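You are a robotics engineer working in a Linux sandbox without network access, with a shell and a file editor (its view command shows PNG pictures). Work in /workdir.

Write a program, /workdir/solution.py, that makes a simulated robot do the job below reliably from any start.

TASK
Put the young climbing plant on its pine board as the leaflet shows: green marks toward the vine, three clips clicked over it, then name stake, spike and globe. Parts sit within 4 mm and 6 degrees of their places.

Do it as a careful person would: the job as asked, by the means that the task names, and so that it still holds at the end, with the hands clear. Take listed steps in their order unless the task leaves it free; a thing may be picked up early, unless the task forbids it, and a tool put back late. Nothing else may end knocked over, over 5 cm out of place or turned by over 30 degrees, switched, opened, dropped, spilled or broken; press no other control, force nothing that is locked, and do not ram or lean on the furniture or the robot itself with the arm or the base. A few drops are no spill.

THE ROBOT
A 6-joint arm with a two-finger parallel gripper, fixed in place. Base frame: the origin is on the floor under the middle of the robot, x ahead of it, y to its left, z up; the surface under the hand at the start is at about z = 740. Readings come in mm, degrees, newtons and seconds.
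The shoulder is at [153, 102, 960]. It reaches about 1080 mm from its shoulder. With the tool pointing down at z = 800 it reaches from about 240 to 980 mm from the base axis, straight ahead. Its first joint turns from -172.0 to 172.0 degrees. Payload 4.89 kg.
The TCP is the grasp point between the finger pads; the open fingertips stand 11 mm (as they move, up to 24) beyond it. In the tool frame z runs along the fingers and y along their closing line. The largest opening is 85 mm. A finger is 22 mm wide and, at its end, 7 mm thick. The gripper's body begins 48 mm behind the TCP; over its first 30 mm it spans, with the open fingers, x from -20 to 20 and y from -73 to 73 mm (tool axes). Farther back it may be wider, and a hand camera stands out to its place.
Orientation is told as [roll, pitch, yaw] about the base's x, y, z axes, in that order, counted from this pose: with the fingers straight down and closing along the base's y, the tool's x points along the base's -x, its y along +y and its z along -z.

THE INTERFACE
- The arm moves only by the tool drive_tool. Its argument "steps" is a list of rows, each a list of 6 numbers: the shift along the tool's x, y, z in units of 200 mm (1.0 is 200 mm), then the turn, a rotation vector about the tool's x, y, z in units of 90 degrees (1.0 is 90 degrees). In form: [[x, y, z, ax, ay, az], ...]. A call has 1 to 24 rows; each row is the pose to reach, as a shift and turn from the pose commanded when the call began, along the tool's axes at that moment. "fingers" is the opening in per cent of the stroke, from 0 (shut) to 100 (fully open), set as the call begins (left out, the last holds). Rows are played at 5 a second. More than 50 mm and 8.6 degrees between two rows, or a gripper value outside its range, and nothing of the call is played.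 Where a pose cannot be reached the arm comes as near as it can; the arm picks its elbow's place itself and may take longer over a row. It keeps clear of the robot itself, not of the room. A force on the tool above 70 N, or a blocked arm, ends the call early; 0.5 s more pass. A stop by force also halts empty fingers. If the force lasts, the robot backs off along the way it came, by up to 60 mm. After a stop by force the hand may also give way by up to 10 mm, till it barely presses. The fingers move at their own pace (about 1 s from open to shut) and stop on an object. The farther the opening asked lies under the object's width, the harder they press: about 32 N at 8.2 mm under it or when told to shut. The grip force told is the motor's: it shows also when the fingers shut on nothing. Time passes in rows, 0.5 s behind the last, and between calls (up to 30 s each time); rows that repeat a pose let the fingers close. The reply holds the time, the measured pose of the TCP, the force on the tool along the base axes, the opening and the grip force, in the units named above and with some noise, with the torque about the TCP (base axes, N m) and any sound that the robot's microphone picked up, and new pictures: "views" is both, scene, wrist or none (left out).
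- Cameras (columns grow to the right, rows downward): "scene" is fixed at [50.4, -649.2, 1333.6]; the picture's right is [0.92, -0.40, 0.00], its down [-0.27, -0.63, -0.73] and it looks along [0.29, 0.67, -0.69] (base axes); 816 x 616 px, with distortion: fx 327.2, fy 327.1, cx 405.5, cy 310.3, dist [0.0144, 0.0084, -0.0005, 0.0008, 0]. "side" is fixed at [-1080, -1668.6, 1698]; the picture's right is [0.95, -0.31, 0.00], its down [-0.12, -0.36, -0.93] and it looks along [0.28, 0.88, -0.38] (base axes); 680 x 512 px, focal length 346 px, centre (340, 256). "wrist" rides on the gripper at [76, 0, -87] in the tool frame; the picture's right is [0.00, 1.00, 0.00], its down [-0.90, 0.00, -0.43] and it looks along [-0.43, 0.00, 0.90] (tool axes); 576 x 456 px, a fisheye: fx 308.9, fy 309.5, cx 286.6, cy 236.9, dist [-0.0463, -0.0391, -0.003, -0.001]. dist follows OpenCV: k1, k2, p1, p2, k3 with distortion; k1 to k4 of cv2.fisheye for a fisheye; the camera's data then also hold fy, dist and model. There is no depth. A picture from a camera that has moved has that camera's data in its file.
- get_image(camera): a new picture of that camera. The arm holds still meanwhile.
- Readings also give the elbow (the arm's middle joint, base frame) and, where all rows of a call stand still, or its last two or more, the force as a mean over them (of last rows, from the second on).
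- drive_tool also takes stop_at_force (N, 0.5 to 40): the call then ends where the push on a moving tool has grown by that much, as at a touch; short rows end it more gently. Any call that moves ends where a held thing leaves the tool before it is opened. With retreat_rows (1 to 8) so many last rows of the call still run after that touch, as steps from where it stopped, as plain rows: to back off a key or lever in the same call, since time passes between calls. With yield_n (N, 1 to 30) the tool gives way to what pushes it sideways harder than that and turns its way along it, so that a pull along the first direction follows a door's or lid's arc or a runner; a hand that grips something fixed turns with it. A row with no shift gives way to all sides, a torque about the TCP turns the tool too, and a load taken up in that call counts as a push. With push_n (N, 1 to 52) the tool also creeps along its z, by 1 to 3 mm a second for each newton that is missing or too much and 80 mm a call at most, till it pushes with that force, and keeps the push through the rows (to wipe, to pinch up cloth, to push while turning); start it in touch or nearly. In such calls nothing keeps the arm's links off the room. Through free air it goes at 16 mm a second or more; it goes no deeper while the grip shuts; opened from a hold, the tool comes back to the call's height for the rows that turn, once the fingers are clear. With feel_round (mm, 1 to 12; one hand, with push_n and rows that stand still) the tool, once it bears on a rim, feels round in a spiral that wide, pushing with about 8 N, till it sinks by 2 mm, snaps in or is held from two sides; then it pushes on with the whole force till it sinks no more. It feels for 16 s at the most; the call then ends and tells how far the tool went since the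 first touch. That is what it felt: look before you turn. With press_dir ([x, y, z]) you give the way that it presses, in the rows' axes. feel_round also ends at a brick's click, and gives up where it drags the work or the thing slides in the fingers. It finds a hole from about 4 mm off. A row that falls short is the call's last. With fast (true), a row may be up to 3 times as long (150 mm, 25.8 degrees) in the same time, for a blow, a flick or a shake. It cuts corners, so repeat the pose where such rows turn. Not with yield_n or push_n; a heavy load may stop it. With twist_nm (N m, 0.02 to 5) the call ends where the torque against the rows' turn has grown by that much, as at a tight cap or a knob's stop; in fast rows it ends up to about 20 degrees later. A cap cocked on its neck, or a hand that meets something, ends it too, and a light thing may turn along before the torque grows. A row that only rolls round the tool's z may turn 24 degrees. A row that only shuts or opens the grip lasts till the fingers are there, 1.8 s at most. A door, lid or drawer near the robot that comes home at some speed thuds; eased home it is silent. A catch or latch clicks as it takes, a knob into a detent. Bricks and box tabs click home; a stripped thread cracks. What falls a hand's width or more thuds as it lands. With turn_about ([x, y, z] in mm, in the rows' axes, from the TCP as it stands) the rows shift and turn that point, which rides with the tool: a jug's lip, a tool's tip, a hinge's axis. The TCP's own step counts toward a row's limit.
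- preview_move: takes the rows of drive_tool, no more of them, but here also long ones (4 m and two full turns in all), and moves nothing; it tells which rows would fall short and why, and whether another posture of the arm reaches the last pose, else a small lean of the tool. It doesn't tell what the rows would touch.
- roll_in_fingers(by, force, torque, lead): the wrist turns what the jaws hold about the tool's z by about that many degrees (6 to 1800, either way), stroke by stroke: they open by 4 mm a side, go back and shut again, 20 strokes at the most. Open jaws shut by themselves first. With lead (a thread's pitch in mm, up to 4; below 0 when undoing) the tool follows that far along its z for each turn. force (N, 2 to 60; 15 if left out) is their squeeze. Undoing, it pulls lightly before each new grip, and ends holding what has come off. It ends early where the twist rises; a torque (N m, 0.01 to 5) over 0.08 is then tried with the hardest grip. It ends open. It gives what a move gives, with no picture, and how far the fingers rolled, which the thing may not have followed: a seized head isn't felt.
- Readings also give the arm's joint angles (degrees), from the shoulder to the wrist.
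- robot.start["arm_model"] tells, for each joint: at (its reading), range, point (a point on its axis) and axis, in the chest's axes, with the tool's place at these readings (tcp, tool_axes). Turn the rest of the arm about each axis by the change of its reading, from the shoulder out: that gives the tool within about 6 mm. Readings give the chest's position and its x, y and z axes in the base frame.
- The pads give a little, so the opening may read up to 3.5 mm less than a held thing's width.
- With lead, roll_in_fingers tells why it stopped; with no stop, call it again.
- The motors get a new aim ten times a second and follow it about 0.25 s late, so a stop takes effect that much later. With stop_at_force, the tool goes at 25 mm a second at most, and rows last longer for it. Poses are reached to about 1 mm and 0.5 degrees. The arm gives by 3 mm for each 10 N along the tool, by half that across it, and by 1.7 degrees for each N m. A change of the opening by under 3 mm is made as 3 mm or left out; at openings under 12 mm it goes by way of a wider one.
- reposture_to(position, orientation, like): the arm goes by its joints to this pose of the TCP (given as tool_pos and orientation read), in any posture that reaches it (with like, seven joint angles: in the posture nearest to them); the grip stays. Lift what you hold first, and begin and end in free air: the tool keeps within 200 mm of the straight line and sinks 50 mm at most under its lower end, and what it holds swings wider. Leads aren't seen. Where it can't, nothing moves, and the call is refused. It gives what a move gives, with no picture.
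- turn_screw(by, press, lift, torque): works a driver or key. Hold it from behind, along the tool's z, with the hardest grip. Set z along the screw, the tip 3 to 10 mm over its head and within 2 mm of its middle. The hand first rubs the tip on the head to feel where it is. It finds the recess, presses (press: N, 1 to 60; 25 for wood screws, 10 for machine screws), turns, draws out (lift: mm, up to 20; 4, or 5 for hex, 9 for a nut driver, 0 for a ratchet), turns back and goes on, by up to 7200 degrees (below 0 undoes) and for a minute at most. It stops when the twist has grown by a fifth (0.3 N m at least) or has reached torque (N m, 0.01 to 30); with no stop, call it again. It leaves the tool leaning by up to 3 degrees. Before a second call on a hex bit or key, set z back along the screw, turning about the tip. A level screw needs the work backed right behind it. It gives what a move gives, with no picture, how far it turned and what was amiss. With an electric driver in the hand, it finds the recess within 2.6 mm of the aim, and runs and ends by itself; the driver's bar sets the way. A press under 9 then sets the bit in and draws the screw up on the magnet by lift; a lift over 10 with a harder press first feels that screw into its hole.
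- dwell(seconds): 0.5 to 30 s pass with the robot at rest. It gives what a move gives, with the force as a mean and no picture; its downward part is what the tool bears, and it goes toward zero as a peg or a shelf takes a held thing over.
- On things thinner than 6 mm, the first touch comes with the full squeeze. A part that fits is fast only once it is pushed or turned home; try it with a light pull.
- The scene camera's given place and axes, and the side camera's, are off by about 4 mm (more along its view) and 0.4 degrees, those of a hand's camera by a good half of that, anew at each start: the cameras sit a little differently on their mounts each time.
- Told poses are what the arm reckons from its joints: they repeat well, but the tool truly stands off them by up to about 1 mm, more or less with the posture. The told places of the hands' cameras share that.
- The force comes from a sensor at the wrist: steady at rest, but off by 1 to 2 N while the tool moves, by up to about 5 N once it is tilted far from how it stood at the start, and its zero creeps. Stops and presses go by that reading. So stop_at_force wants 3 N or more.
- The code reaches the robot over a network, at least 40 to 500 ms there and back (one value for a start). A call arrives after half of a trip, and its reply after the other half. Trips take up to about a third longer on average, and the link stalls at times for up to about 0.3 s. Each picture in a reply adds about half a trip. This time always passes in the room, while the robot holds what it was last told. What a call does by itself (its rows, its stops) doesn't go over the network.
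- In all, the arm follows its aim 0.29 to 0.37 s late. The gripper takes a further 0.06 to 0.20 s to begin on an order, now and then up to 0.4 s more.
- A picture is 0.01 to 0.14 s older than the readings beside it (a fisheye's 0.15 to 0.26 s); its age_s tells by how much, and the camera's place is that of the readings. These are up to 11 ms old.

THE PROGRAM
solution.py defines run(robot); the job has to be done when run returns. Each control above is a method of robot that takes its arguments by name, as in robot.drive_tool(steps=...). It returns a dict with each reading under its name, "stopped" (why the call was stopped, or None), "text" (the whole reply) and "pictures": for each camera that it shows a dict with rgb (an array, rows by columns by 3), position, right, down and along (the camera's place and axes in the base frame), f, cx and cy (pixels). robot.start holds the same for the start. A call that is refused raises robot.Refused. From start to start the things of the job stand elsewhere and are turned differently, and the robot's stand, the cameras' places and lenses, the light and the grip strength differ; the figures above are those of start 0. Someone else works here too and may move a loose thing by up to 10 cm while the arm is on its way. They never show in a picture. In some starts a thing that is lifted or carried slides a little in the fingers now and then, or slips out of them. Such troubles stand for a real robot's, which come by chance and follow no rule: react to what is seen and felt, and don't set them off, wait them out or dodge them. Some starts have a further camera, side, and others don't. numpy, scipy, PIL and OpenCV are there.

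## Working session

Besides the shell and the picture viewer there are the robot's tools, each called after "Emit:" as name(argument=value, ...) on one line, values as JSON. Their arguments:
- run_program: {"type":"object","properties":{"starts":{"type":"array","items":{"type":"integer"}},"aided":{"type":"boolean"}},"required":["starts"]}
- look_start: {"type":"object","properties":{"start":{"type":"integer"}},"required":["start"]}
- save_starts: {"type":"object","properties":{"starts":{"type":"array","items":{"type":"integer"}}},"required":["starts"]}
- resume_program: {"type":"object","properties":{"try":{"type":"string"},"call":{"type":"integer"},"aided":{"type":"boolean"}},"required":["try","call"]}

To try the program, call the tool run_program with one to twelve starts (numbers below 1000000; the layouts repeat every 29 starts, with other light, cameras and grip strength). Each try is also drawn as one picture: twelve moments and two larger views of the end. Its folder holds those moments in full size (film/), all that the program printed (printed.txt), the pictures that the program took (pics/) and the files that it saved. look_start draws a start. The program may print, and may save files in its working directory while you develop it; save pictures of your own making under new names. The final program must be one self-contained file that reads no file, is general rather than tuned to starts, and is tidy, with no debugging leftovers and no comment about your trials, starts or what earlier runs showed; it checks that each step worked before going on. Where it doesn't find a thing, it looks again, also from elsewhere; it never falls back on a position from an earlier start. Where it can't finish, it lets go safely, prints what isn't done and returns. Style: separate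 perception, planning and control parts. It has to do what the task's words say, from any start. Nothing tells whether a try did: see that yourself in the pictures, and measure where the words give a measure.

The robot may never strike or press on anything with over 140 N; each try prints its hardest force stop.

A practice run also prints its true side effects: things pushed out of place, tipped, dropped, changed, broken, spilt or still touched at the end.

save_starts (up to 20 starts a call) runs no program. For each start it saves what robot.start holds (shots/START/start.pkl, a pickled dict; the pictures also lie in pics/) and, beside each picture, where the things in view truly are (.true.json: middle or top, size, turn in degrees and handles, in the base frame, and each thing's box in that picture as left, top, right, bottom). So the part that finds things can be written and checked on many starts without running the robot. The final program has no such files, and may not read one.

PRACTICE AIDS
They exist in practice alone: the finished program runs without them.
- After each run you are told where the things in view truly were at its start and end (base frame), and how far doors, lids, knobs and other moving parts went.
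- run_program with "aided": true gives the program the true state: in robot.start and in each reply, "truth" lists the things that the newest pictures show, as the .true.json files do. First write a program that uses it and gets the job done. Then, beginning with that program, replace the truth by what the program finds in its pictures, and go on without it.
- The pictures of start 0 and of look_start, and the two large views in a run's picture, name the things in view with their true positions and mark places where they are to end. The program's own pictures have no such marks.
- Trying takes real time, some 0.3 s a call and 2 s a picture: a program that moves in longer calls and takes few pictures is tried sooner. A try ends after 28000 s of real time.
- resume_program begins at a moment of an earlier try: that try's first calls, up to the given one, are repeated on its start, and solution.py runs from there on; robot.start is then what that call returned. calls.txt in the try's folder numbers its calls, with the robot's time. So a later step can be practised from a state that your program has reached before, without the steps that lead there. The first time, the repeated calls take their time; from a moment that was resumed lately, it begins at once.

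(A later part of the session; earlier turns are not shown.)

```bash
cd /workdir && cat src/10_geometry.py src/20_parts.py
```

```text
import functools
import itertools
import math

import cv2
import numpy as np
from scipy.spatial import ConvexHull, cKDTree
from scipy.spatial.transform import Rotation

# ======================================================================================
# Geometry (millimetres and degrees throughout)
# ======================================================================================

X, Y, Z = np.eye(3)
TOOL_DOWN = np.diag([-1.0, 1.0, -1.0])


def unit(v):
    v = np.asarray(v, float)
    return v / np.linalg.norm(v, axis=-1, keepdims=True)


def wrap(angle):
    return (angle + 180.0) % 360.0 - 180.0


def heading(yaw):
    return np.array([math.cos(math.radians(yaw)), math.sin(math.radians(yaw)), 0.0])


def bearing(v):
    return math.degrees(math.atan2(v[1], v[0]))


def flat(v):
    return float(math.hypot(v[0], v[1]))


def rot_x(angle):
    c, s = math.cos(math.radians(angle)), math.sin(math.radians(angle))
    return np.array([[1, 0, 0], [0, c, -s], [0, s, c]])


def rot_y(angle):
    c, s = math.cos(math.radians(angle)), math.sin(math.radians(angle))
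    return np.array([[c, 0, s], [0, 1, 0], [-s, 0, c]])


def rot_z(angle):
    c, s = math.cos(math.radians(angle)), math.sin(math.radians(angle))
    return np.array([[c, -s, 0], [s, c, 0], [0, 0, 1]])


def rot_vec(vector):
    return cv2.Rodrigues(np.radians(np.asarray(vector, float)))[0]


def vec_of(rotation):
    return Rotation.from_matrix(rotation).as_rotvec(degrees=True)


def tool_axes(yaw, lean=0.0, roll=0.0):
    """Fingers pointing down, leaned forward along yaw, then rolled about themselves."""
    return rot_z(yaw) @ rot_y(-lean) @ TOOL_DOWN @ rot_z(roll)


class Pose:
    """A rigid frame: origin p, axes as the columns of R."""

    def __init__(self, p=(0, 0, 0), R=None):
        self.p = np.array(p, float)
        self.R = np.eye(3) if R is None else np.array(R, float)

    @staticmethod
    def upright(x, y, z, yaw=0.0):
        return Pose((x, y, z), rot_z(yaw))

    def __matmul__(self, other):
        return Pose(self.p + self.R @ other.p, self.R @ other.R)

    def __call__(self, points):
        return np.asarray(points, float) @ self.R.T + self.p

    def local(self, points):
        return (np.asarray(points, float) - self.p) @ self.R

    def inverse(self):
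        return Pose(-self.R.T @ self.p, self.R.T)

    def shifted(self, by):
        return Pose(self.p + by, self.R)

    def nudged(self, six):
        """Shifted along and turned about the frame's own axes."""
        return self @ Pose(six[:3], rot_vec(six[3:]))

    def toward(self, other, share):
        turn = vec_of(self.R.T @ other.R)
        return Pose(self.p + share * (other.p - self.p), self.R @ rot_vec(share * turn))

    def gap_to(self, other):
        cosine = (np.trace(self.R.T @ other.R) - 1) / 2
        return float(np.linalg.norm(other.p - self.p)), math.degrees(math.acos(np.clip(cosine, -1, 1)))

    @property
    def yaw(self):
        return bearing(self.R[:, 0])

    @property
    def tilt(self):
        return math.degrees(math.acos(np.clip(self.R[2, 2], -1, 1)))


def spaced(corners, step):
    """Points along a polyline, at most `step` apart."""
    corners = np.asarray(corners, float)
    runs = [np.linspace(a, b, max(1, math.ceil(np.linalg.norm(b - a) / step)), endpoint=False)
            for a, b in zip(corners, corners[1:])]
    return np.vstack(runs + [corners[-1:]])


def box_points(low, high, step):
    axes = [np.linspace(a, b, math.ceil((b - a) / step) + 1) for a, b in zip(low, high)]
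    return np.stack(np.meshgrid(*axes), axis=-1).reshape(-1, 3)


def ring_points(radius, z, count, centre=(0, 0)):
    turn = np.linspace(0, 2 * np.pi, count, endpoint=False)
    return np.column_stack([centre[0] + radius * np.cos(turn), centre[1] + radius * np.sin(turn), np.full(count, float(z))])


def extruded(outline, low, high, axis=2):
    """The corners of a convex outline drawn out along an axis."""
    return np.vstack([np.insert(np.array(outline, float), axis, level, axis=1) for level in (low, high)])


def turned(profile, count=24):
    """The corners of a convex body of revolution about z, from (radius, z) pairs."""
    return np.vstack([ring_points(radius, z, count) for radius, z in profile])


def rod(a, b, radius):
    """The corners of a round rod."""
    along = unit(np.subtract(b, a))
    side = unit(np.cross(along, Y if abs(along[1]) < 0.8 else X))
    ring = ring_points(radius, 0, 10) @ np.array([side, np.cross(along, side), along])
    return np.vstack([ring + a, ring + b])


def skin(pieces, step):
    """Points about `step` apart on the faces of convex pieces."""
    points = []
    for piece in pieces:
        for a, b, c in piece[ConvexHull(piece).simplices]:
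            count = math.ceil(1.5 * max(np.linalg.norm(a - b), np.linalg.norm(a - c), np.linalg.norm(b - c)) / step)
            u, v = np.triu_indices(count + 1)
            points.append(a + np.outer(u, b - a) / count + np.outer(count - v, c - a) / count)
    points = np.vstack(list(pieces) + points)
    return points[np.unique(np.round(points / step), axis=0, return_index=True)[1]]


class Blob:
    """An obstacle: points that each stand for a small ball."""

    def __init__(self, points, radius):
        self.points = np.asarray(points, float)
        self.radius = np.broadcast_to(np.asarray(radius, float), len(self.points))
        self.centre = (self.points.min(axis=0) + self.points.max(axis=0)) / 2
        self.reach = np.linalg.norm(self.points - self.centre, axis=1).max() + self.radius.max()
        self._tree = None

    def placed(self, pose):
        return Blob(pose(self.points), self.radius)

    def joined(self, other):
        return Blob(np.vstack([self.points, other.points]), np.r_[self.radius, other.radius])

    def distance(self, points):
        if self._tree is None:
            self._tree = cKDTree(self.points)
        gap, index = self._tree.query(points)
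        return gap - self.radius[index]


# ======================================================================================
# The kit: shapes of its parts, and where each belongs
# ======================================================================================
# Pot: origin under its middle, x from the round hole toward the board's slot.
# Board: origin at its tip, z toward its top, green marks on the -x face.
# Plant: origin under the root plug, the vine on the +x side.
# Clip: origin in its middle, the tab on the -x side, the arms toward +x.
# Stake, spike, globe: origin at the tip, z up; the stake's plate faces -x.

MAT_TOP, MAT_THICK, MAT_HALF = 749.0, 9.0, (160.0, 420.0)
POT_RIM, POT_RADIUS, SOIL = 125.0, 77.0, 109.0
NOTCHES = (145.0, 215.0, 285.0)
BOARD_IN_POT = Pose((30, 0, 30))
PLANT_IN_POT = Pose((-16, 0, 62))
CLIP_HOME = -13.0

VINE = [(10, 0, 50), (24.5, 0, 70), (35, 0, 84), (36.3, 0, 104), (36.3, 0, 200), (36, 0, 285)]
STALKS = [[(30, 0, 80), (31, 10, 91), (33, 22, 104), (34, 34, 114), (36, 48, 125)],
          [(36, 0, 218), (36, 10, 226), (35, 21, 235), (33, 32, 240), (33, 44, 244)],
          [(36, 0, 285), (34, 6, 297), (32, 13, 305), (31, 21, 312)],
          [(30, 0, 80), (31, -10, 91), (32, -20, 101), (36, -30, 109), (41, -41, 116)],
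          [(36, 0, 148), (35, -10, 158), (34, -21, 170), (33, -32, 179), (34, -49, 190)],
          [(36, 0, 285), (35, -8, 291), (34, -18, 299), (33, -27, 304), (32, -40, 308)]]
# Each leaf: base, tip, reach of its upper half, reach of its lower half, bow of its midrib.
LEAVES = [[(36, 48, 127), (19, 120, 78), (-3, 16, 22), (-25.5, -14, -17), (2, 0, 3)],
          [(33, 44, 244), (19, 127, 181), (-6, 20, 25), (-31.5, -16, -17.5), (2, 0, 6)],
          [(30.5, 21.5, 312.5), (22, 67.5, 335), (-1, -6.5, 13.5), (-15, 3.5, -11.5), (0, -4.5, 0)],
          [(41, -40, 117.5), (36, -109, 79), (-2, -14.5, 22.5), (-25, 7, -15), (2, -1, 5)],
          [(34.5, -49.5, 191), (23, -128, 140), (-6, -13, 26), (-31, 15, -22), (2.5, 0, 5)],
          [(32, -40, 308), (20, -117, 260), (-2, -14.5, 26.5), (-28, 15.5, -18), (0, 0, 4.5)]]


def leaf_lines(leaf, count=11):
    """The midrib and the two edges of a leaf."""
    base, tip, upper, lower, bow = np.array(leaf, float)
    s = np.linspace(0, 1, count)[:, None]
    width = np.abs(np.sin(np.pi * s ** 0.8)) ** 0.9
    midrib = base + s * (tip - base) + 4 * s * (1 - s) * bow
    return midrib, midrib + width * upper, midrib + width * lower


def leaf_points(leaf):
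    midrib, upper, lower = leaf_lines(leaf, 19)
    return np.vstack([spaced(rib, 6.0) for rib in zip(upper, midrib, lower)])


def board_pieces():
    levels = [(0, 7), (16, 15)]
    for notch in NOTCHES:
        levels += [(notch - 8.75, 15), (notch - 8.75, 13), (notch + 8.75, 13), (notch + 8.75, 15)]
    levels += [(400, 15)]
    pieces = []
    for low, high in zip(levels, levels[1:]):
        if high[0] > low[0]:
            cuts = spaced([low, high], 32.0)
            pieces += [extruded([(-u, a), (u, a), (v, b), (-v, b)], -6, 6, 0) for (a, u), (b, v) in zip(cuts, cuts[1:])]
    return pieces


def clip_pieces():
    half = [[(-7, 6), (-7, 12), (-2.5, 16.6), (-0.5, 16.6), (-0.5, 9.3), (-3.5, 6)],
            [(-0.5, 9.3), (-0.5, 16.6), (6.3, 16.6), (6.3, 9.3)],
            [(6.3, 13.3), (6.3, 16.6), (21, 16.6), (21, 13.3)]]
    outlines = [[(-21, -6), (-21, 6), (-3.5, 6), (-3.5, -6)]] + half + [np.array(outline) * (1, -1) for outline in half]
    return [extruded(outline, -7, 7) for outline in outlines]


def leaf_pieces(leaf):
    midrib, upper, lower = leaf_lines(leaf, 7)
    return [np.vstack([midrib, edge, midrib + (0.3, 0, 0.3)]) for edge in (upper, lower)]


def patch(x, y, half_x, half_y, z):
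    """A flat rectangle, such as the mouth of a slot."""
    return extruded([(x + u * half_x, y + v * half_y) for u in (-1, 1) for v in (-1, 1)], z, z + 0.05)


def disc(x, y, radius, z):
    return turned([(radius, z), (radius, z + 0.05)], 24 + int(radius) // 2) + (x, y, 0)


def coloured(colour, pieces):
    return [(colour, piece) for piece in pieces]


PLUG = turned([(22.5, 0), (25.5, 50)])
BALL = turned([(24 * math.sin(a), 72 - 24 * math.cos(a)) for a in np.radians(np.arange(7.5, 180, 15))])
MARKS = [extruded([(u * 12, notch + v * 5.75) for u in (-1, 1) for v in (-1, 1)], -6.05, -6, 0)
         for notch in NOTCHES]
HOLES = [patch(30.1, 0, 6.7, 15.7, SOIL), disc(-16.1, 0, 26.5, SOIL),
         patch(-30, 47.2, 3.75, 7.75, SOIL), disc(-28.6, -47.2, 12.65, SOIL)]
PIECES = {
    "pot": coloured("hole", HOLES) + [("soil", disc(0, 0, 73.5, SOIL)), ("mouth", disc(0, 0, 72.5, POT_RIM))],
    "board": coloured("pale", board_pieces()) + coloured("green", MARKS),
    "plant": ([("dark", PLUG)] + coloured("green", [rod(a, b, 2.8) for a, b in zip(VINE, VINE[1:])])
              + coloured("leaf", [piece for leaf in LEAVES for piece in leaf_pieces(leaf)])),
    "clip": coloured("green", clip_pieces()),
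    "stake": coloured("pale", [extruded([(-2, 0), (2, 0), (6, 5), (6, 60), (-6, 60), (-6, 5)], -1, 1, 0),
                               extruded([(-23, 60), (23, 60), (23, 88), (-23, 88)], -1, 1, 0)]),
    "spike": coloured("clay", [turned([(4, 0), (11.2, 54)]), turned([(14.8, 54), (14.8, 78)])]),
    "globe": coloured("blue", [turned([(4.5, 0), (6.3, 3), (6.5, 50)]), BALL]),
}

BLOBS = {name: Blob(skin([piece for _, piece in PIECES[name]], 4.5), 0.5) for name in ("clip", "stake", "spike", "globe")}
BLOBS["board"] = Blob(skin(board_pieces(), 7.0), 1.0)
BLOBS["pot"] = (Blob(skin([turned([(60, 0), (72, SOIL)])], 11.0), 1.0)
                .joined(Blob(turned([(74, POT_RIM - 9), (75, POT_RIM - 2)], 80), 2.0)))
BLOBS["plant"] = (Blob(skin([PLUG], 7.0), 0.5).joined(Blob(spaced(VINE, 4.0), 3.2))
                  .joined(Blob(np.vstack([spaced(stalk, 4.0) for stalk in STALKS]), 2.0))
                  .joined(Blob(np.vstack([leaf_points(leaf) for leaf in LEAVES]), 0.0)))
```

```bash
cd /workdir && cat src/30_vision.py
```

```text
# ======================================================================================
# Perception: pictures, colours and the fitting of shapes
# ======================================================================================

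def ramp(value, zero, one):
    return np.clip((value - zero) / (one - zero), 0, 1)


# How well a shade fits a material, from its logarithmic brightness, warmth and greenness beside the grey mat's.
MATERIALS = {
    "green": lambda light, warm, green: ramp(green, 0.05, 0.17),
    "blue": lambda light, warm, green: ramp(warm, -0.07, -0.2),
    "clay": lambda light, warm, green: ramp(warm / 2 - green, 0.17, 0.36),
    "wood": lambda light, warm, green: ramp(warm, 0.12, 0.3) * ramp(green, 0.2, 0.1),
    "pale": lambda light, warm, green: ramp(light, -0.15, 0.3) * ramp(warm, 0.3, 0.1) * ramp(green, 0.15, 0.05),
    "dark": lambda light, warm, green: ramp(light, -0.35, -0.7) * ramp(warm, 0.5, 0.25) * ramp(green, 0.15, 0.05),
    "hole": lambda light, warm, green: ramp(light, -0.8, -1.5),
    "soil": lambda light, warm, green: np.maximum(ramp(light, -0.25, -0.65), ramp(warm, 0.3, 0.5)),
}
SEE_THROUGH = ("hole", "soil", "mouth")


class Lens:
    """What the hand camera has learnt about itself: how it sits on its mount, and its colour cast."""

    def __init__(self):
        self.mount = Pose()
        self.cast = np.zeros(3, np.float32)


class View:
    """A picture of the hand camera, and where it was taken."""

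    FIELD = 56.0

    def __init__(self, picture, lens, tool, opening):
        left, _, right = np.linalg.svd(np.column_stack([picture[axis] for axis in ("right", "down", "along")]))
        self.told = Pose(picture["position"], left @ right)
        self.lens, self.tool, self.opening = lens, tool, opening
        self.focal = np.array([picture["f"], picture["fy"]])
        self.centre = np.array([picture["cx"], picture["cy"]])
        self.dist = np.r_[np.array(picture["dist"])[::-1], 1.0]
        self.rgb = cv2.GaussianBlur(np.array(picture["rgb"], np.float32), (0, 0), 0.6)
        height, width = self.rgb.shape[:2]
        self.level = float(np.median(np.log(self.rgb[height // 10:height * 6 // 10:3, width // 6:-width // 6:3].mean(axis=2) + 14)))
        self._open = None

    @property
    def pose(self):
        return self.told @ self.lens.mount

    def pixels(self, local):
        """Where points, given in the camera's frame, appear in the picture."""
        off = np.hypot(local[..., 0], local[..., 1]) + 1e-9
        angle = np.minimum(np.arctan2(off, local[..., 2]), 1.15)
        return local[..., :2] * (angle * np.polyval(self.dist, angle * angle) / off)[..., None] * self.focal + self.centre

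    def project(self, points):
        return self.pixels(self.pose.local(points))

    def covers(self, pixels, border=4.0):
        angle = math.radians(self.FIELD)
        radius = self.focal[0] * angle * np.polyval(self.dist, angle * angle)
        size = np.array(self.rgb.shape[1::-1]) - 1
        return (np.all((pixels > border) & (pixels < size - border), axis=-1)
                & (np.linalg.norm(pixels - self.centre, axis=-1) < radius - border))

    @property
    def open_area(self):
        """A mask of the pixels that show the room and not the hand."""
        if self._open is None:
            rows, columns = np.indices(self.rgb.shape[:2])
            mask = self.covers(np.dstack([columns, rows])).astype(np.uint8)
            for piece in Hand.at(self.opening).in_view:
                outline = cv2.convexHull(self.project(self.tool(piece)).astype(np.int32))
                cv2.fillConvexPoly(mask, outline, 0)
            self._open = cv2.erode(mask, np.ones((7, 7), np.uint8)).astype(np.float32)
        return self._open

    @staticmethod
    def read(image, pixels):
        pixels = pixels.astype(np.float32)
        return cv2.remap(image, pixels[..., 0], pixels[..., 1], cv2.INTER_LINEAR)

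    def shade(self, rgb):
        red, green, blue = np.moveaxis(np.log(rgb + 14) - self.lens.cast, -1, 0)
        return (red + green + blue) / 3 - self.level, red - blue, green - (red + blue) / 2

    def edges(self, pixels, normals, materials, creases, reach):
        """For each expected edge point: offsets along its normal at which the picture has an edge, and their merit."""
        steps = np.arange(-reach - 2, reach + 2.1, 0.5)
        line = pixels[:, None] + steps[:, None] * normals[:, None]
        side = normals[:, None, ::-1] * (1, -1)
        profile = sum(self.read(self.rgb, line + k * side) for k in (-1, 0, 1)) / 3
        slope = np.linalg.norm(profile[:, 2:] - profile[:, :-2], axis=2)
        before, here, after = slope[:, 2:-4], slope[:, 3:-3], slope[:, 4:-2]
        offsets = steps[4:-4] + 0.25 * np.clip((after - before) / np.maximum(2 * here - before - after, 1e-6), -1, 1)
        contrast = here / (profile[:, 4:-4].mean(axis=2) + 40)
        merit = ((here >= before) & (here > after)) * ramp(contrast, 0.02, 0.1)
        shades = self.shade(profile)
        for material in set(materials):
            rows = materials == material
            likeness = MATERIALS[material](*(shade[rows] for shade in shades))
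            inside, outside = likeness[:, :-8], likeness[:, 8:]
            if material == "pale":
                fitting = 0.5 * ramp(shades[2][rows, :-8], 0.15, 0.05) * (1 + ramp(inside - outside, -0.1, 0.1))
            else:
                fitting = np.sqrt(inside) * (0.15 + 0.85 * ramp(inside - outside, -0.05, 0.3))
            merit[rows] *= np.where(creases[rows, None], 0.5 * np.sqrt(inside * outside), fitting)
        best = np.argsort(-merit, axis=1)[:, :6]
        return np.take_along_axis(offsets, best, 1), np.take_along_axis(merit, best, 1)


class Shape:
    """Convex pieces of known materials, whose edges can be looked for in pictures."""

    def __init__(self, pieces):
        planes, edges, self.first = [], [], []
        for index, (_, corners) in enumerate(pieces):
            hull = ConvexHull(corners)
            self.first.append(sum(map(len, planes)))
            planes.append(hull.equations[np.unique(hull.equations.round(4), axis=0, return_index=True)[1]])
            for face, others in enumerate(hull.neighbors):
                for k, other in enumerate(others):
                    normals = hull.equations[[face, other], :3]
                    if other > face and normals[0] @ normals[1] < 0.9999:
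                        edges.append(np.r_[corners[np.delete(hull.simplices[face], k)].ravel(), normals.ravel(), index])
        edges = np.array(edges)
        self.planes = np.vstack(planes)
        self.ends, self.normals = edges[:, :6].reshape(-1, 2, 3), edges[:, 6:12].reshape(-1, 2, 3)
        self.owner = edges[:, 12].astype(int)
        self.materials = np.array([material for material, _ in pieces])
        self.solid = ~np.isin(self.materials, SEE_THROUGH)
        corners = np.vstack([corners for _, corners in pieces])
        self.centre = (corners.min(axis=0) + corners.max(axis=0)) / 2
        self.reach = np.linalg.norm(corners - self.centre, axis=1).max()

    def lead(self, eye, points):
        """For each point and piece: how far before the point its line of sight enters the piece, or -inf."""
        far = np.linalg.norm(points - eye, axis=1, keepdims=True)
        rate = (((points - eye) / far) @ self.planes[:, :3].T).astype(np.float32) + np.float32(1e-9)
        meet = -(self.planes[:, :3] @ eye + self.planes[:, 3]).astype(np.float32) / rate
        enter = np.maximum.reduceat(np.where(rate < 0, meet, 0), self.first, axis=1)
        leave = np.minimum.reduceat(np.where(rate > 0, meet, np.inf), self.first, axis=1)
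        return np.where(enter < leave, far - enter, -np.inf)

    def hides(self, eye, points, slack=1.5):
        hidden = np.zeros(len(points), bool)
        rays = unit(points - eye)
        passing = np.linalg.norm(np.cross(rays, self.centre - eye), axis=1) < self.reach
        if passing.any():
            hidden[passing] = (self.lead(eye, points[passing])[:, self.solid] > slack).any(axis=1)
        return hidden

    def outline(self, eye, step):
        """Points on the edges seen from the eye, their outward directions, materials, and which are mere creases."""
        facing = np.einsum("ijk,ik->ij", self.normals, unit(eye - self.ends.mean(axis=1)))
        rim = facing[:, 0] * facing[:, 1] < 0
        sharp = np.sum(self.normals[:, 0] * self.normals[:, 1], axis=1) < 0.5
        crease = (facing.min(axis=1) > 0.25) & sharp & np.isin(self.materials[self.owner], ("green", "clay"))
        chosen = np.flatnonzero((rim | crease) & np.isin(self.materials[self.owner], list(MATERIALS)))
        lengths = np.linalg.norm(self.ends[chosen, 1] - self.ends[chosen, 0], axis=1)
        stations = np.cumsum(lengths)
        marks = np.arange(step / 2, stations[-1], step)
        index = np.searchsorted(stations, marks)
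        share = np.clip((stations[index] - marks) / lengths[index], 0.1, 0.9)[:, None]
        edge = chosen[index]
        run = self.ends[edge, 1] - self.ends[edge, 0]
        points = self.ends[edge, 0] + share * run
        across = np.cross(unit(run), unit(points - eye))
        sidelong = np.linalg.norm(across, axis=1) > 0.3
        outward = unit(across) * np.sign(np.sum(across * self.normals[edge].sum(axis=1), axis=1) + 1e-9)[:, None]
        materials, crease = self.materials[self.owner[edge]], crease[edge]
        lead = self.lead(eye, points + 0.35 * outward)
        alike = (lead > -np.inf) & (self.materials == materials[:, None])
        shown = np.where(crease, ~(lead[:, self.solid] > 1.5).any(axis=1), ~(alike | (lead > 2.0) & self.solid).any(axis=1))
        for face in (0, 1):
            beside = points[crease] + 0.3 * self.normals[edge[crease], face] - 0.3 * self.normals[edge[crease], 1 - face]
            shown[crease] &= ~self.hides(eye, beside, 0.0)
        shown &= sidelong & (lead[:, self.materials == "mouth"] > -np.inf).all(axis=1)
        return points[shown], outward[shown], materials[shown], crease[shown]


SHAPES = {name: Shape(pieces) for name, pieces in PIECES.items()}


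class Sighting:
    """A fitted pose, the share of its expected edges that were found, and how many were in view."""

    def __init__(self, pose, shares, counts):
        self.pose, self.shares, self.counts = pose, np.array(shares), np.array(counts)
        self.count = int(self.counts.sum())
        self.share = float(self.shares @ self.counts / max(self.count, 1))


class Matches:
    """The edges of a shape that one view should show, and the edges that it does show near them."""

    def __init__(self, view, shape, pose, screens, reach):
        eye = view.pose.p
        scale = np.linalg.norm(eye - pose(shape.centre)) / view.focal[0]
        points, outward, materials, creases = shape.outline(pose.local(eye), max(2.5 * scale, shape.reach / 45))
        world, outward = pose(points), outward @ pose.R.T
        pixels = view.project(world)
        shown = view.covers(pixels)
        for screen, place in [(Hand.at(view.opening).shape, view.tool)] + screens:
            for side in (-1.2, 1.2):
                shown[shown] = ~screen.hides(place.local(eye), place.local(world[shown] + side * scale * outward[shown]), 3.0)
        self.view, self.points, self.pixels = view, points[shown], pixels[shown]
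        self.count = len(self.points)
        if self.count:
            along = np.cross(unit(world - eye), outward)[shown]
            tangents = unit(view.project(world[shown] + 0.1 * along) - self.pixels)[:, ::-1] * (1, -1)
            sense = np.sum(tangents * (view.project(world[shown] + 0.1 * outward[shown]) - self.pixels), axis=1)
            self.normals = tangents * np.sign(sense)[:, None]
            self.materials, self.creases = materials[shown], creases[shown]
            self.offsets, self.merits = view.edges(self.pixels, self.normals, self.materials, self.creases, reach)

    def shifts(self, pose, camera):
        """How far the edge points move along their normals with the shape and the camera placed so."""
        return np.sum((self.view.pixels(camera.local(pose(self.points))) - self.pixels) * self.normals, axis=1)

    def pull(self, shifts, spread):
        """The gap from each edge point to the edges near it, and the trust in that gap."""
        gaps = self.offsets - shifts[:, None]
        weights = self.merits * np.exp(-0.5 * (gaps / spread) ** 2)
        total = weights.sum(axis=1)
        return np.sum(weights * gaps, axis=1) / (total + 1e-9), total / (total + 0.25)

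    def share(self):
        found = ((np.abs(self.offsets) < 1.2) * ramp(self.merits, 0.05, 0.3)).max(axis=1)
        return float(np.average(found, weights=np.where(self.creases, 0.2, 1.0)))


def fit_shape(shape, views, guess, freedom, screens=(), slack=4.0, frame=None, calibrate=False):
    """Moves a shape from its guessed pose till its edges lie on those in the views.

    `freedom` tells how far it may stray along and about the axes of `frame`, `slack` how far off its edges may be.
    """
    frame = frame or guess
    held = frame.inverse() @ guess
    lens = views[0].lens
    prior = np.r_[freedom, (2.5, 2.5, 3.0, 0.3, 0.3, 0.3)] if calibrate else np.array(freedom, float)
    state, mount = np.zeros(len(prior)), lens.mount

    def placed(values):
        return frame.nudged(values[:6]) @ held, mount.nudged(values[6:]) if calibrate else mount

    def spread_in(view, size):
        return float(np.clip(size * view.focal[0] / np.linalg.norm(view.pose.p - guess(shape.centre)), 0.7, 14.0))

    for size in [slack * 0.45 ** k for k in range(6) if slack * 0.45 ** k > 0.6] + [0.35, 0.0]:
        pose, lens.mount = placed(state)
        matches = [Matches(view, shape, pose, list(screens), math.ceil(2.2 * spread_in(view, size))) for view in views]
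        seen = [match for match in matches if match.count]
        if not seen or not size:
            break
        nudged = [placed(state + 0.05 * axis) for axis in np.eye(len(prior))]
        rates = [np.column_stack([match.shifts(p, match.view.told @ m) for p, m in nudged]) / 0.05 for match in seen]
        step = np.zeros(len(prior))
        for narrowing in np.geomspace(1.0, 0.5, 8):
            normal, right = np.diag(prior ** -2.0), -(state + step) / prior ** 2
            for match, rate in zip(seen, rates):
                spread = spread_in(match.view, size * narrowing)
                gaps, trust = match.pull(rate @ step, spread)
                weights = trust * min(1.0, 80 / match.count) / (0.5 * spread + 0.2) ** 2
                normal, right = normal + (rate.T * weights) @ rate, right + (rate.T * weights) @ gaps
            step += np.linalg.solve(normal, right)
        state += step
    return Sighting(pose, [match.share() if match.count else 0.0 for match in matches], [match.count for match in matches])
```

```bash
cd /workdir && cat src/40_arm.py src/45_world.py src/60_control.py
```

```text
# ======================================================================================
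# Planning: the arm's kinematics and the hand's shape
# ======================================================================================

class Kinematics:
    """Closed-form kinematics of the arm in its elbow-up posture."""

    UPPER, FORE, SIDE, WRIST, TOOL = 425.0, 392.1, 134.0, 100.0, 242.1
    LOW = np.array([-160.0, -80.0, 12.0, -55.0, 10.0, -170.0])
    HIGH = np.array([160.0, 100.0, 157.0, 268.0, 162.0, 170.0])

    def __init__(self, start):
        self.hub = np.array(start["chest position"], float) + start["arm_model"]["point"][0]

    def joints(self, pose):
        """The joint angles for a pose of the TCP, or None where it is out of reach."""
        along = pose.R[:, 2]
        wrist = pose.p - self.TOOL * along - self.hub
        if flat(wrist) < self.SIDE + 40:
            return None
        q1 = bearing(wrist) - math.degrees(math.asin(self.SIDE / flat(wrist)))
        out, left = heading(q1), heading(q1 + 90)
        q5 = math.degrees(math.acos(np.clip(along @ left, -1, 1)))
        pitch = math.atan2(-(along @ out), -along[2])
        r = wrist @ out - self.WRIST * math.cos(pitch)
        h = wrist[2] + self.WRIST * math.sin(pitch)
        cosine = (r * r + h * h - self.UPPER ** 2 - self.FORE ** 2) / (2 * self.UPPER * self.FORE)
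        if abs(cosine) > 1:
            return None
        q3 = math.acos(cosine)
        q2 = math.atan2(r, h) - math.atan2(self.FORE * math.sin(q3), self.UPPER + self.FORE * cosine)
        pivot = out * math.cos(pitch) - Z * math.sin(pitch)
        q6 = math.atan2(pose.R[:, 0] @ np.cross(pivot, along), -(pose.R[:, 0] @ pivot))
        q = np.array([q1, math.degrees(q2), math.degrees(q3), math.degrees(q2 + q3 - pitch), q5, math.degrees(q6)])
        return q if np.all(q >= self.LOW) and np.all(q <= self.HIGH) else None

    def _chain(self, q):
        out, left = heading(q[0]), heading(q[0] + 90)
        q2, q3, q4, q5 = np.radians(q[1:5])
        elbow = self.hub + self.UPPER * (out * math.sin(q2) + Z * math.cos(q2))
        fore = elbow + self.FORE * (out * math.sin(q2 + q3) + Z * math.cos(q2 + q3))
        pitch = q2 + q3 - q4
        pivot = out * math.cos(pitch) - Z * math.sin(pitch)
        along = -math.sin(q5) * (out * math.sin(pitch) + Z * math.cos(pitch)) + math.cos(q5) * left
        return left, elbow, fore, pivot, along, fore + self.SIDE * left + self.WRIST * pivot

    def pose(self, q):
        _, _, _, pivot, along, wrist = self._chain(q)
        q6 = math.radians(q[5])
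        x = -pivot * math.cos(q6) + np.cross(pivot, along) * math.sin(q6)
        return Pose(wrist + self.TOOL * along, np.column_stack([x, np.cross(along, x), along]))

    def links(self, q):
        """Capsules (end, end, radius) round the links, from the base to the flange."""
        left, elbow, fore, pivot, along, wrist = self._chain(q)
        knuckle = fore + self.SIDE * left
        return [(self.hub - 260 * Z, self.hub + 20 * Z, 85.0),
                (self.hub + 138 * left, elbow + 138 * left, 65.0),
                (elbow + 7 * left, fore + 7 * left, 50.0),
                (fore - 15 * left, knuckle, 46.0),
                (knuckle - 25 * pivot, wrist, 46.0),
                (wrist - 25 * along, wrist + 75 * along, 45.0)]


class Prism:
    """A convex outline in a plane of the tool frame, drawn out to both sides of that plane."""

    def __init__(self, outline, across, half):
        outline = cv2.convexHull(np.array(outline, np.float32))[:, 0].astype(float)
        plane = [axis for axis in range(3) if axis != across]
        edges = np.roll(outline, -1, axis=0) - outline
        normals = unit(np.column_stack([edges[:, 1], -edges[:, 0]]))
        self.normals = np.zeros((len(outline), 3))
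        self.normals[:, plane] = normals
        self.offsets = np.sum(normals * outline, axis=1)
        self.across, self.half = across, half
        self.corners = np.zeros((2, len(outline), 3))
        self.corners[:, :, plane] = outline
        self.corners[:, :, across] = [[-half], [half]]
        self.corners = self.corners.reshape(-1, 3)

    def distance(self, points):
        """How far points lie outside, never overrated."""
        beside = (points @ self.normals.T - self.offsets).max(axis=1)
        above = np.abs(points[:, self.across]) - self.half
        return np.where((beside > 0) & (above > 0), np.hypot(beside, above), np.maximum(beside, above))


def round_bar(a, b, radius):
    """The outline of a flat link with round ends."""
    turn = np.radians(np.arange(0, 360, 45) + 22.5)
    ring = 1.04 * radius * np.column_stack([np.cos(turn), np.sin(turn)])
    return np.vstack([ring + a, ring + b])


class Hand:
    """The gripper and its camera as convex pieces in the tool frame, for one opening."""

    _known = {}

    def __init__(self, opening):
        half = opening / 2
        swing = math.asin((half - 5.7) / 57.5)
        self.tip = self.tip_at(opening)
        knuckle = np.array([half + 7.5, self.tip - 44.5])
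        outer = knuckle + (18.0, -6.5)
        drive = math.radians(39.8 - 7.4) - swing
        crank = np.array([30.6 + 31.8 * math.cos(drive), -83.5 + 31.8 * math.sin(drive)])
        pad = [(half, self.tip), (half + 8, self.tip), (half + 14, self.tip - 7),
               (half + 14, self.tip - 38), (half, self.tip - 38)]
        finger = [(np.vstack([round_bar(knuckle, outer, 6.5), [(half + 8, self.tip - 16), (half + 14, self.tip - 16)]]), 13.5),
                  (round_bar(knuckle, (13.2, -77.5), 6.5), 19.5),
                  (round_bar(outer, crank, 7.0), 13.5),
                  (round_bar(crank, (30.6, -83.5), 7.0), 9.0)]
        self.pads = [Prism(np.array(pad) * (side, 1), 0, 11.0) for side in (-1, 1)]
        self.rest = [Prism(outline * (side, 1), 0, width) for outline, width in finger for side in (-1, 1)]
        self.rest += [Prism([(-20, -50), (20, -50), (43, -78), (43, -100), (-43, -100), (-43, -78)], 0, 20.0),
                      Prism([(-20, -72), (20, -72), (38, -100), (38, -150), (-38, -150), (-38, -100)], 1, 27.0),
                      Prism([(-20, -72), (20, -72), (38, -100), (38, -150), (-38, -150), (-38, -100)], 0, 27.0),
                      Prism([(-57, -79), (-28, -79), (-28, -126), (-57, -126)], 1, 20.0),
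                      Prism([(64, -95), (89, -81), (100, -104), (75, -118)], 1, 16.0),
                      Prism([(36, -117), (72, -101), (76, -111), (36, -128)], 1, 7.0)]
        self.corners = np.vstack([piece.corners for piece in self.pads + self.rest])
        self.in_view = [piece.corners for piece in self.pads + self.rest[:-2]]

    def shape(self):
        return Shape(coloured("hand", self.in_view))

    @staticmethod
    def tip_at(opening):
        """How far the fingertips stand beyond the TCP."""
        return -33.2 + math.sqrt(57.5 ** 2 - (opening / 2 - 5.7) ** 2)

    @classmethod
    def at(cls, opening):
        key = int(round(np.clip(opening, 0, 85)))
        if key not in cls._known:
            cls._known[key] = cls(key)
        return cls._known[key]

    def distance(self, points, pads=True):
        pieces = self.rest + self.pads if pads else self.rest
        return np.min([piece.distance(points) for piece in pieces], axis=0)


def segment_distance(points, a, b):
    share = np.clip((points - a) @ (b - a) / ((b - a) @ (b - a)), 0, 1)
    return np.linalg.norm(points - a - share[:, None] * (b - a), axis=1)


# ======================================================================================
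# Planning: obstacles and paths
# ======================================================================================

STAND = (Blob(box_points((-95, -215, 780), (135, 120, 780), 25.0), 22.0)
         .joined(Blob(spaced([(-88, -177, 800), (-88, -177, 1540)], 25.0), 32.0))
         .joined(Blob(box_points((-60, -230, 1530), (20, -150, 1530), 40.0), 70.0)))


class Planner:
    """Knows the obstacles, measures the room round the arm and finds paths."""

    FAR = 60.0

    def __init__(self, kinematics):
        self.kin = kinematics
        self.things = {"stand": STAND}
        self.floor = MAT_TOP
        self.mat = None
        self.load = None
        self.random = np.random.default_rng(0)

    def room(self, pose, opening, ignore=(), q=None, pads=True):
        """The least gap between arm, hand or load and anything else; below zero where they meet."""
        q = self.kin.joints(pose) if q is None else q
        if q is None:
            return -math.inf
        hand, links = Hand.at(opening), self.kin.links(q)
        corners = pose(hand.corners)
        load = None if self.load is None else self.load.placed(pose)
        least = min(self.FAR, self._room_from_self(links, corners, load))
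        least = min(least, min(min(a[2], b[2]) - radius for a, b, radius in links[2:]) - self.floor)
        ends = np.array([end for a, b, _ in links[2:] for end in (a, b)])
        least = min(least, self._room_from_back(ends) - 50, self._room_from_back(corners))
        if load is not None:
            least = min(least, self._room_from_back(load.points))
        if "floor" not in ignore:
            least = min(least, corners[:, 2].min() - self.floor)
            if load is not None:
                least = min(least, (load.points[:, 2] - load.radius).min() - self.floor)
        middle = pose((15, 0, -70))
        for name, thing in self.things.items():
            if name in ignore:
                continue
            if np.linalg.norm(thing.centre - middle) < thing.reach + 115 + least:
                near = np.linalg.norm(thing.points - middle, axis=1) < 115 + least + thing.radius
                if near.any():
                    gaps = hand.distance(pose.local(thing.points[near]), pads) - thing.radius[near]
                    least = min(least, gaps.min())
            for a, b, radius in links[1:]:
                if segment_distance(thing.centre[None], a, b)[0] < thing.reach + radius + least:
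                    least = min(least, (segment_distance(thing.points, a, b) - thing.radius).min() - radius)
            if load is not None and np.linalg.norm(thing.centre - load.centre) < thing.reach + load.reach + least:
                least = min(least, (thing.distance(load.points) - load.radius).min())
        return least

    def _room_from_back(self, points):
        """The gap to the strip behind the mat, where the leaflet stands, and to the wall and its shelf."""
        if self.mat is None:
            return math.inf
        depth, _, height = self.mat.local(points).T
        leaflet = np.maximum(0.81 * (200 - depth) + 0.58 * height, height - 280)
        shelf = np.maximum(250 - depth, 700 - height)
        return min(leaflet.min(), shelf.min(), 440 - depth.max())

    @staticmethod
    def _room_from_self(links, corners, load):
        """The gap from hand, wrist and load to the base and the long links."""
        wrist = np.array([links[5][0], links[5][1], links[4][0]])
        gaps = [segment_distance(corners, a, b).min() - radius for a, b, radius in links[:3]]
        gaps += [segment_distance(wrist, a, b).min() - radius - 46 for a, b, radius in links[:2]]
        if load is not None:
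            gaps += [(segment_distance(load.points, a, b) - load.radius).min() - radius for a, b, radius in links[:5]]
        return min(gaps) + 10

    def room_along(self, poses, opening, ignore=(), pads=True, enough=-math.inf):
        """The least room on straight lines through the poses; gives up once it is under `enough`."""
        least = math.inf
        for a, b in zip(poses, poses[1:]):
            shift, turn = a.gap_to(b)
            count = max(1, math.ceil(shift / 6), math.ceil(turn / 3))
            for k in range(count + 1):
                least = min(least, self.room(a.toward(b, k / count), opening, ignore, pads=pads))
                if least < enough:
                    return least
        return least

    def path(self, start, goal, opening, margin=22.0):
        """Poses from start to goal that keep clear of everything, each with its room, or None."""
        qa, qb = self.kin.joints(start), self.kin.joints(goal)
        if qa is None or qb is None:
            return None
        ends = [(pose, self.room(pose, opening)) for pose in (start, goal)]

        def clear(q):
            pose = self.kin.pose(q)
            wanted = min([margin] + [0.8 * room - 1 + 0.1 * np.linalg.norm(pose.p - end.p) for end, room in ends])
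            return self.room(pose, opening, q=q) >= wanted and pose.R[2, 2] < 0.3

        def free(a, b):
            count = self._steps(a, b, 14.0)
            order = sorted(range(1, count + 1), key=lambda k: -(k & -k))
            return all(clear(a + (b - a) * k / count) for k in order)

        corners = [qa, qb] if free(qa, qb) else self._detour(qa, qb, clear, free)
        if corners is None:
            return None
        dense = []
        for a, b in zip(corners, corners[1:]):
            count = self._steps(a, b, 5.0)
            dense += [a + (b - a) * k / count for k in range(1, count + 1)]
        return self._paced(start, dense, opening)

    def _steps(self, a, b, length):
        sweep = np.abs(b - a) @ (13.0, 12.0, 9.0, 5.0, 4.5, 2.0)
        shift, turn = self.kin.pose(a).gap_to(self.kin.pose(b))
        return max(1, math.ceil(max(0.35 * sweep, shift + 2.5 * turn) / length))

    def _detour(self, qa, qb, clear, free):
        """Grows a tree from each end till they meet, then cuts corners."""
        trees = [[(qa, None)], [(qb, None)]]
        weights = np.array([3.0, 3.0, 2.0, 1.0, 1.0, 0.5])

        def trace(tree, index):
            return [] if index is None else trace(tree, tree[index][1]) + [tree[index][0]]

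        for attempt in range(1500):
            spread = np.array([12.0, 14.0, 16.0, 20.0, 20.0, 20.0]) * (0.4 + attempt / 250)
            side = attempt % 2
            share = self.random.random() ** 2
            q = qa + (qb - qa) * (1 - share if side else share) + spread * self.random.normal(size=6)
            if np.any(q < self.kin.LOW) or np.any(q > self.kin.HIGH) or not clear(q):
                continue
            links = []
            for tree in trees:
                nearest = sorted(range(len(tree)), key=lambda k: np.linalg.norm((tree[k][0] - q) * weights))
                links.append(next((k for k in nearest[:2] if free(tree[k][0], q)), None))
            if None not in links:
                corners = trace(trees[0], links[0]) + [q] + trace(trees[1], links[1])[::-1]
                return self._shortened(corners, free)
            for tree, link in zip(trees, links):
                if link is not None:
                    tree.append((q, link))
        return None

    @staticmethod
    def _shortened(corners, free):
        for _ in range(3):
            k = 1
            while k < len(corners) - 1:
                before, after = corners[k - 1], corners[k + 1]
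                pulled = 0.6 * corners[k] + 0.2 * (before + after)
                if free(before, after):
                    del corners[k]
                    continue
                if free(before, pulled) and free(pulled, after):
                    corners[k] = pulled
                k += 1
        return corners

    def _paced(self, start, dense, opening):
        """Thins a dense path out to rows: long ones in the open, short ones near things."""
        rows, last, previous = [], start, None
        for q in dense:
            pose = self.kin.pose(q)
            pace = np.clip(self.room(pose, opening, q=q) / 45, 0.3, 1.0)
            shift, turn = last.gap_to(pose)
            if previous is not None and (shift > 45 * pace or turn > 8 * pace):
                rows.append(previous)
                last = previous
            previous = pose
        return rows + [previous]


# ======================================================================================
# Control: moving the arm and the fingers
# ======================================================================================

class Trouble(Exception):
    """A step did not work out."""


class Arm:
    """Drives the robot by poses in the base frame and keeps its latest readings."""

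    def __init__(self, robot):
        self.robot = robot
        self.reply = robot.start
        self.aim = self.pose
        self.sounds = []

    @property
    def pose(self):
        turn = Rotation.from_euler("xyz", self.reply["orientation"], degrees=True).as_matrix()
        return Pose(self.reply["tool_pos"], turn @ TOOL_DOWN)

    @property
    def opening(self):
        return float(self.reply["grip_width"])

    @property
    def force(self):
        return np.array(self.reply.get("mean force") or self.reply["force"], float)

    def play(self, poses, **options):
        """Plays poses as rows. False where the call was stopped or fell short."""
        for first in range(0, len(poses), 24):
            part = poses[first:first + 24]
            rows = [np.r_[self.aim.local(pose.p) / 200, vec_of(self.aim.R.T @ pose.R) / 90].tolist() for pose in part]
            self.reply = self.robot.drive_tool(steps=rows, **options)
            self.sounds += [line[6:].strip() for line in self.reply["text"].splitlines() if line.startswith("heard:")]
            shift, turn = self.pose.gap_to(part[-1])
            if self.reply["stopped"] or shift > 6 or turn > 3:
                self.aim = self.pose
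                return False
            self.aim = part[-1]
        return True

    def line(self, goal, step=40.0, rest=0, **options):
        """A straight move in rows of at most `step`, then `rest` rows standing still."""
        shift, turn = self.aim.gap_to(goal)
        count = max(1, math.ceil(shift / step), math.ceil(turn / min(7.5, step / 2)))
        return self.play([self.aim.toward(goal, (k + 1) / count) for k in range(count)] + [goal] * rest, **options)

    def grip(self, opening, rows=5):
        self.play([self.aim] * rows, fingers=float(np.clip(opening / 85 * 100, 0, 100)))
        return self.opening
```

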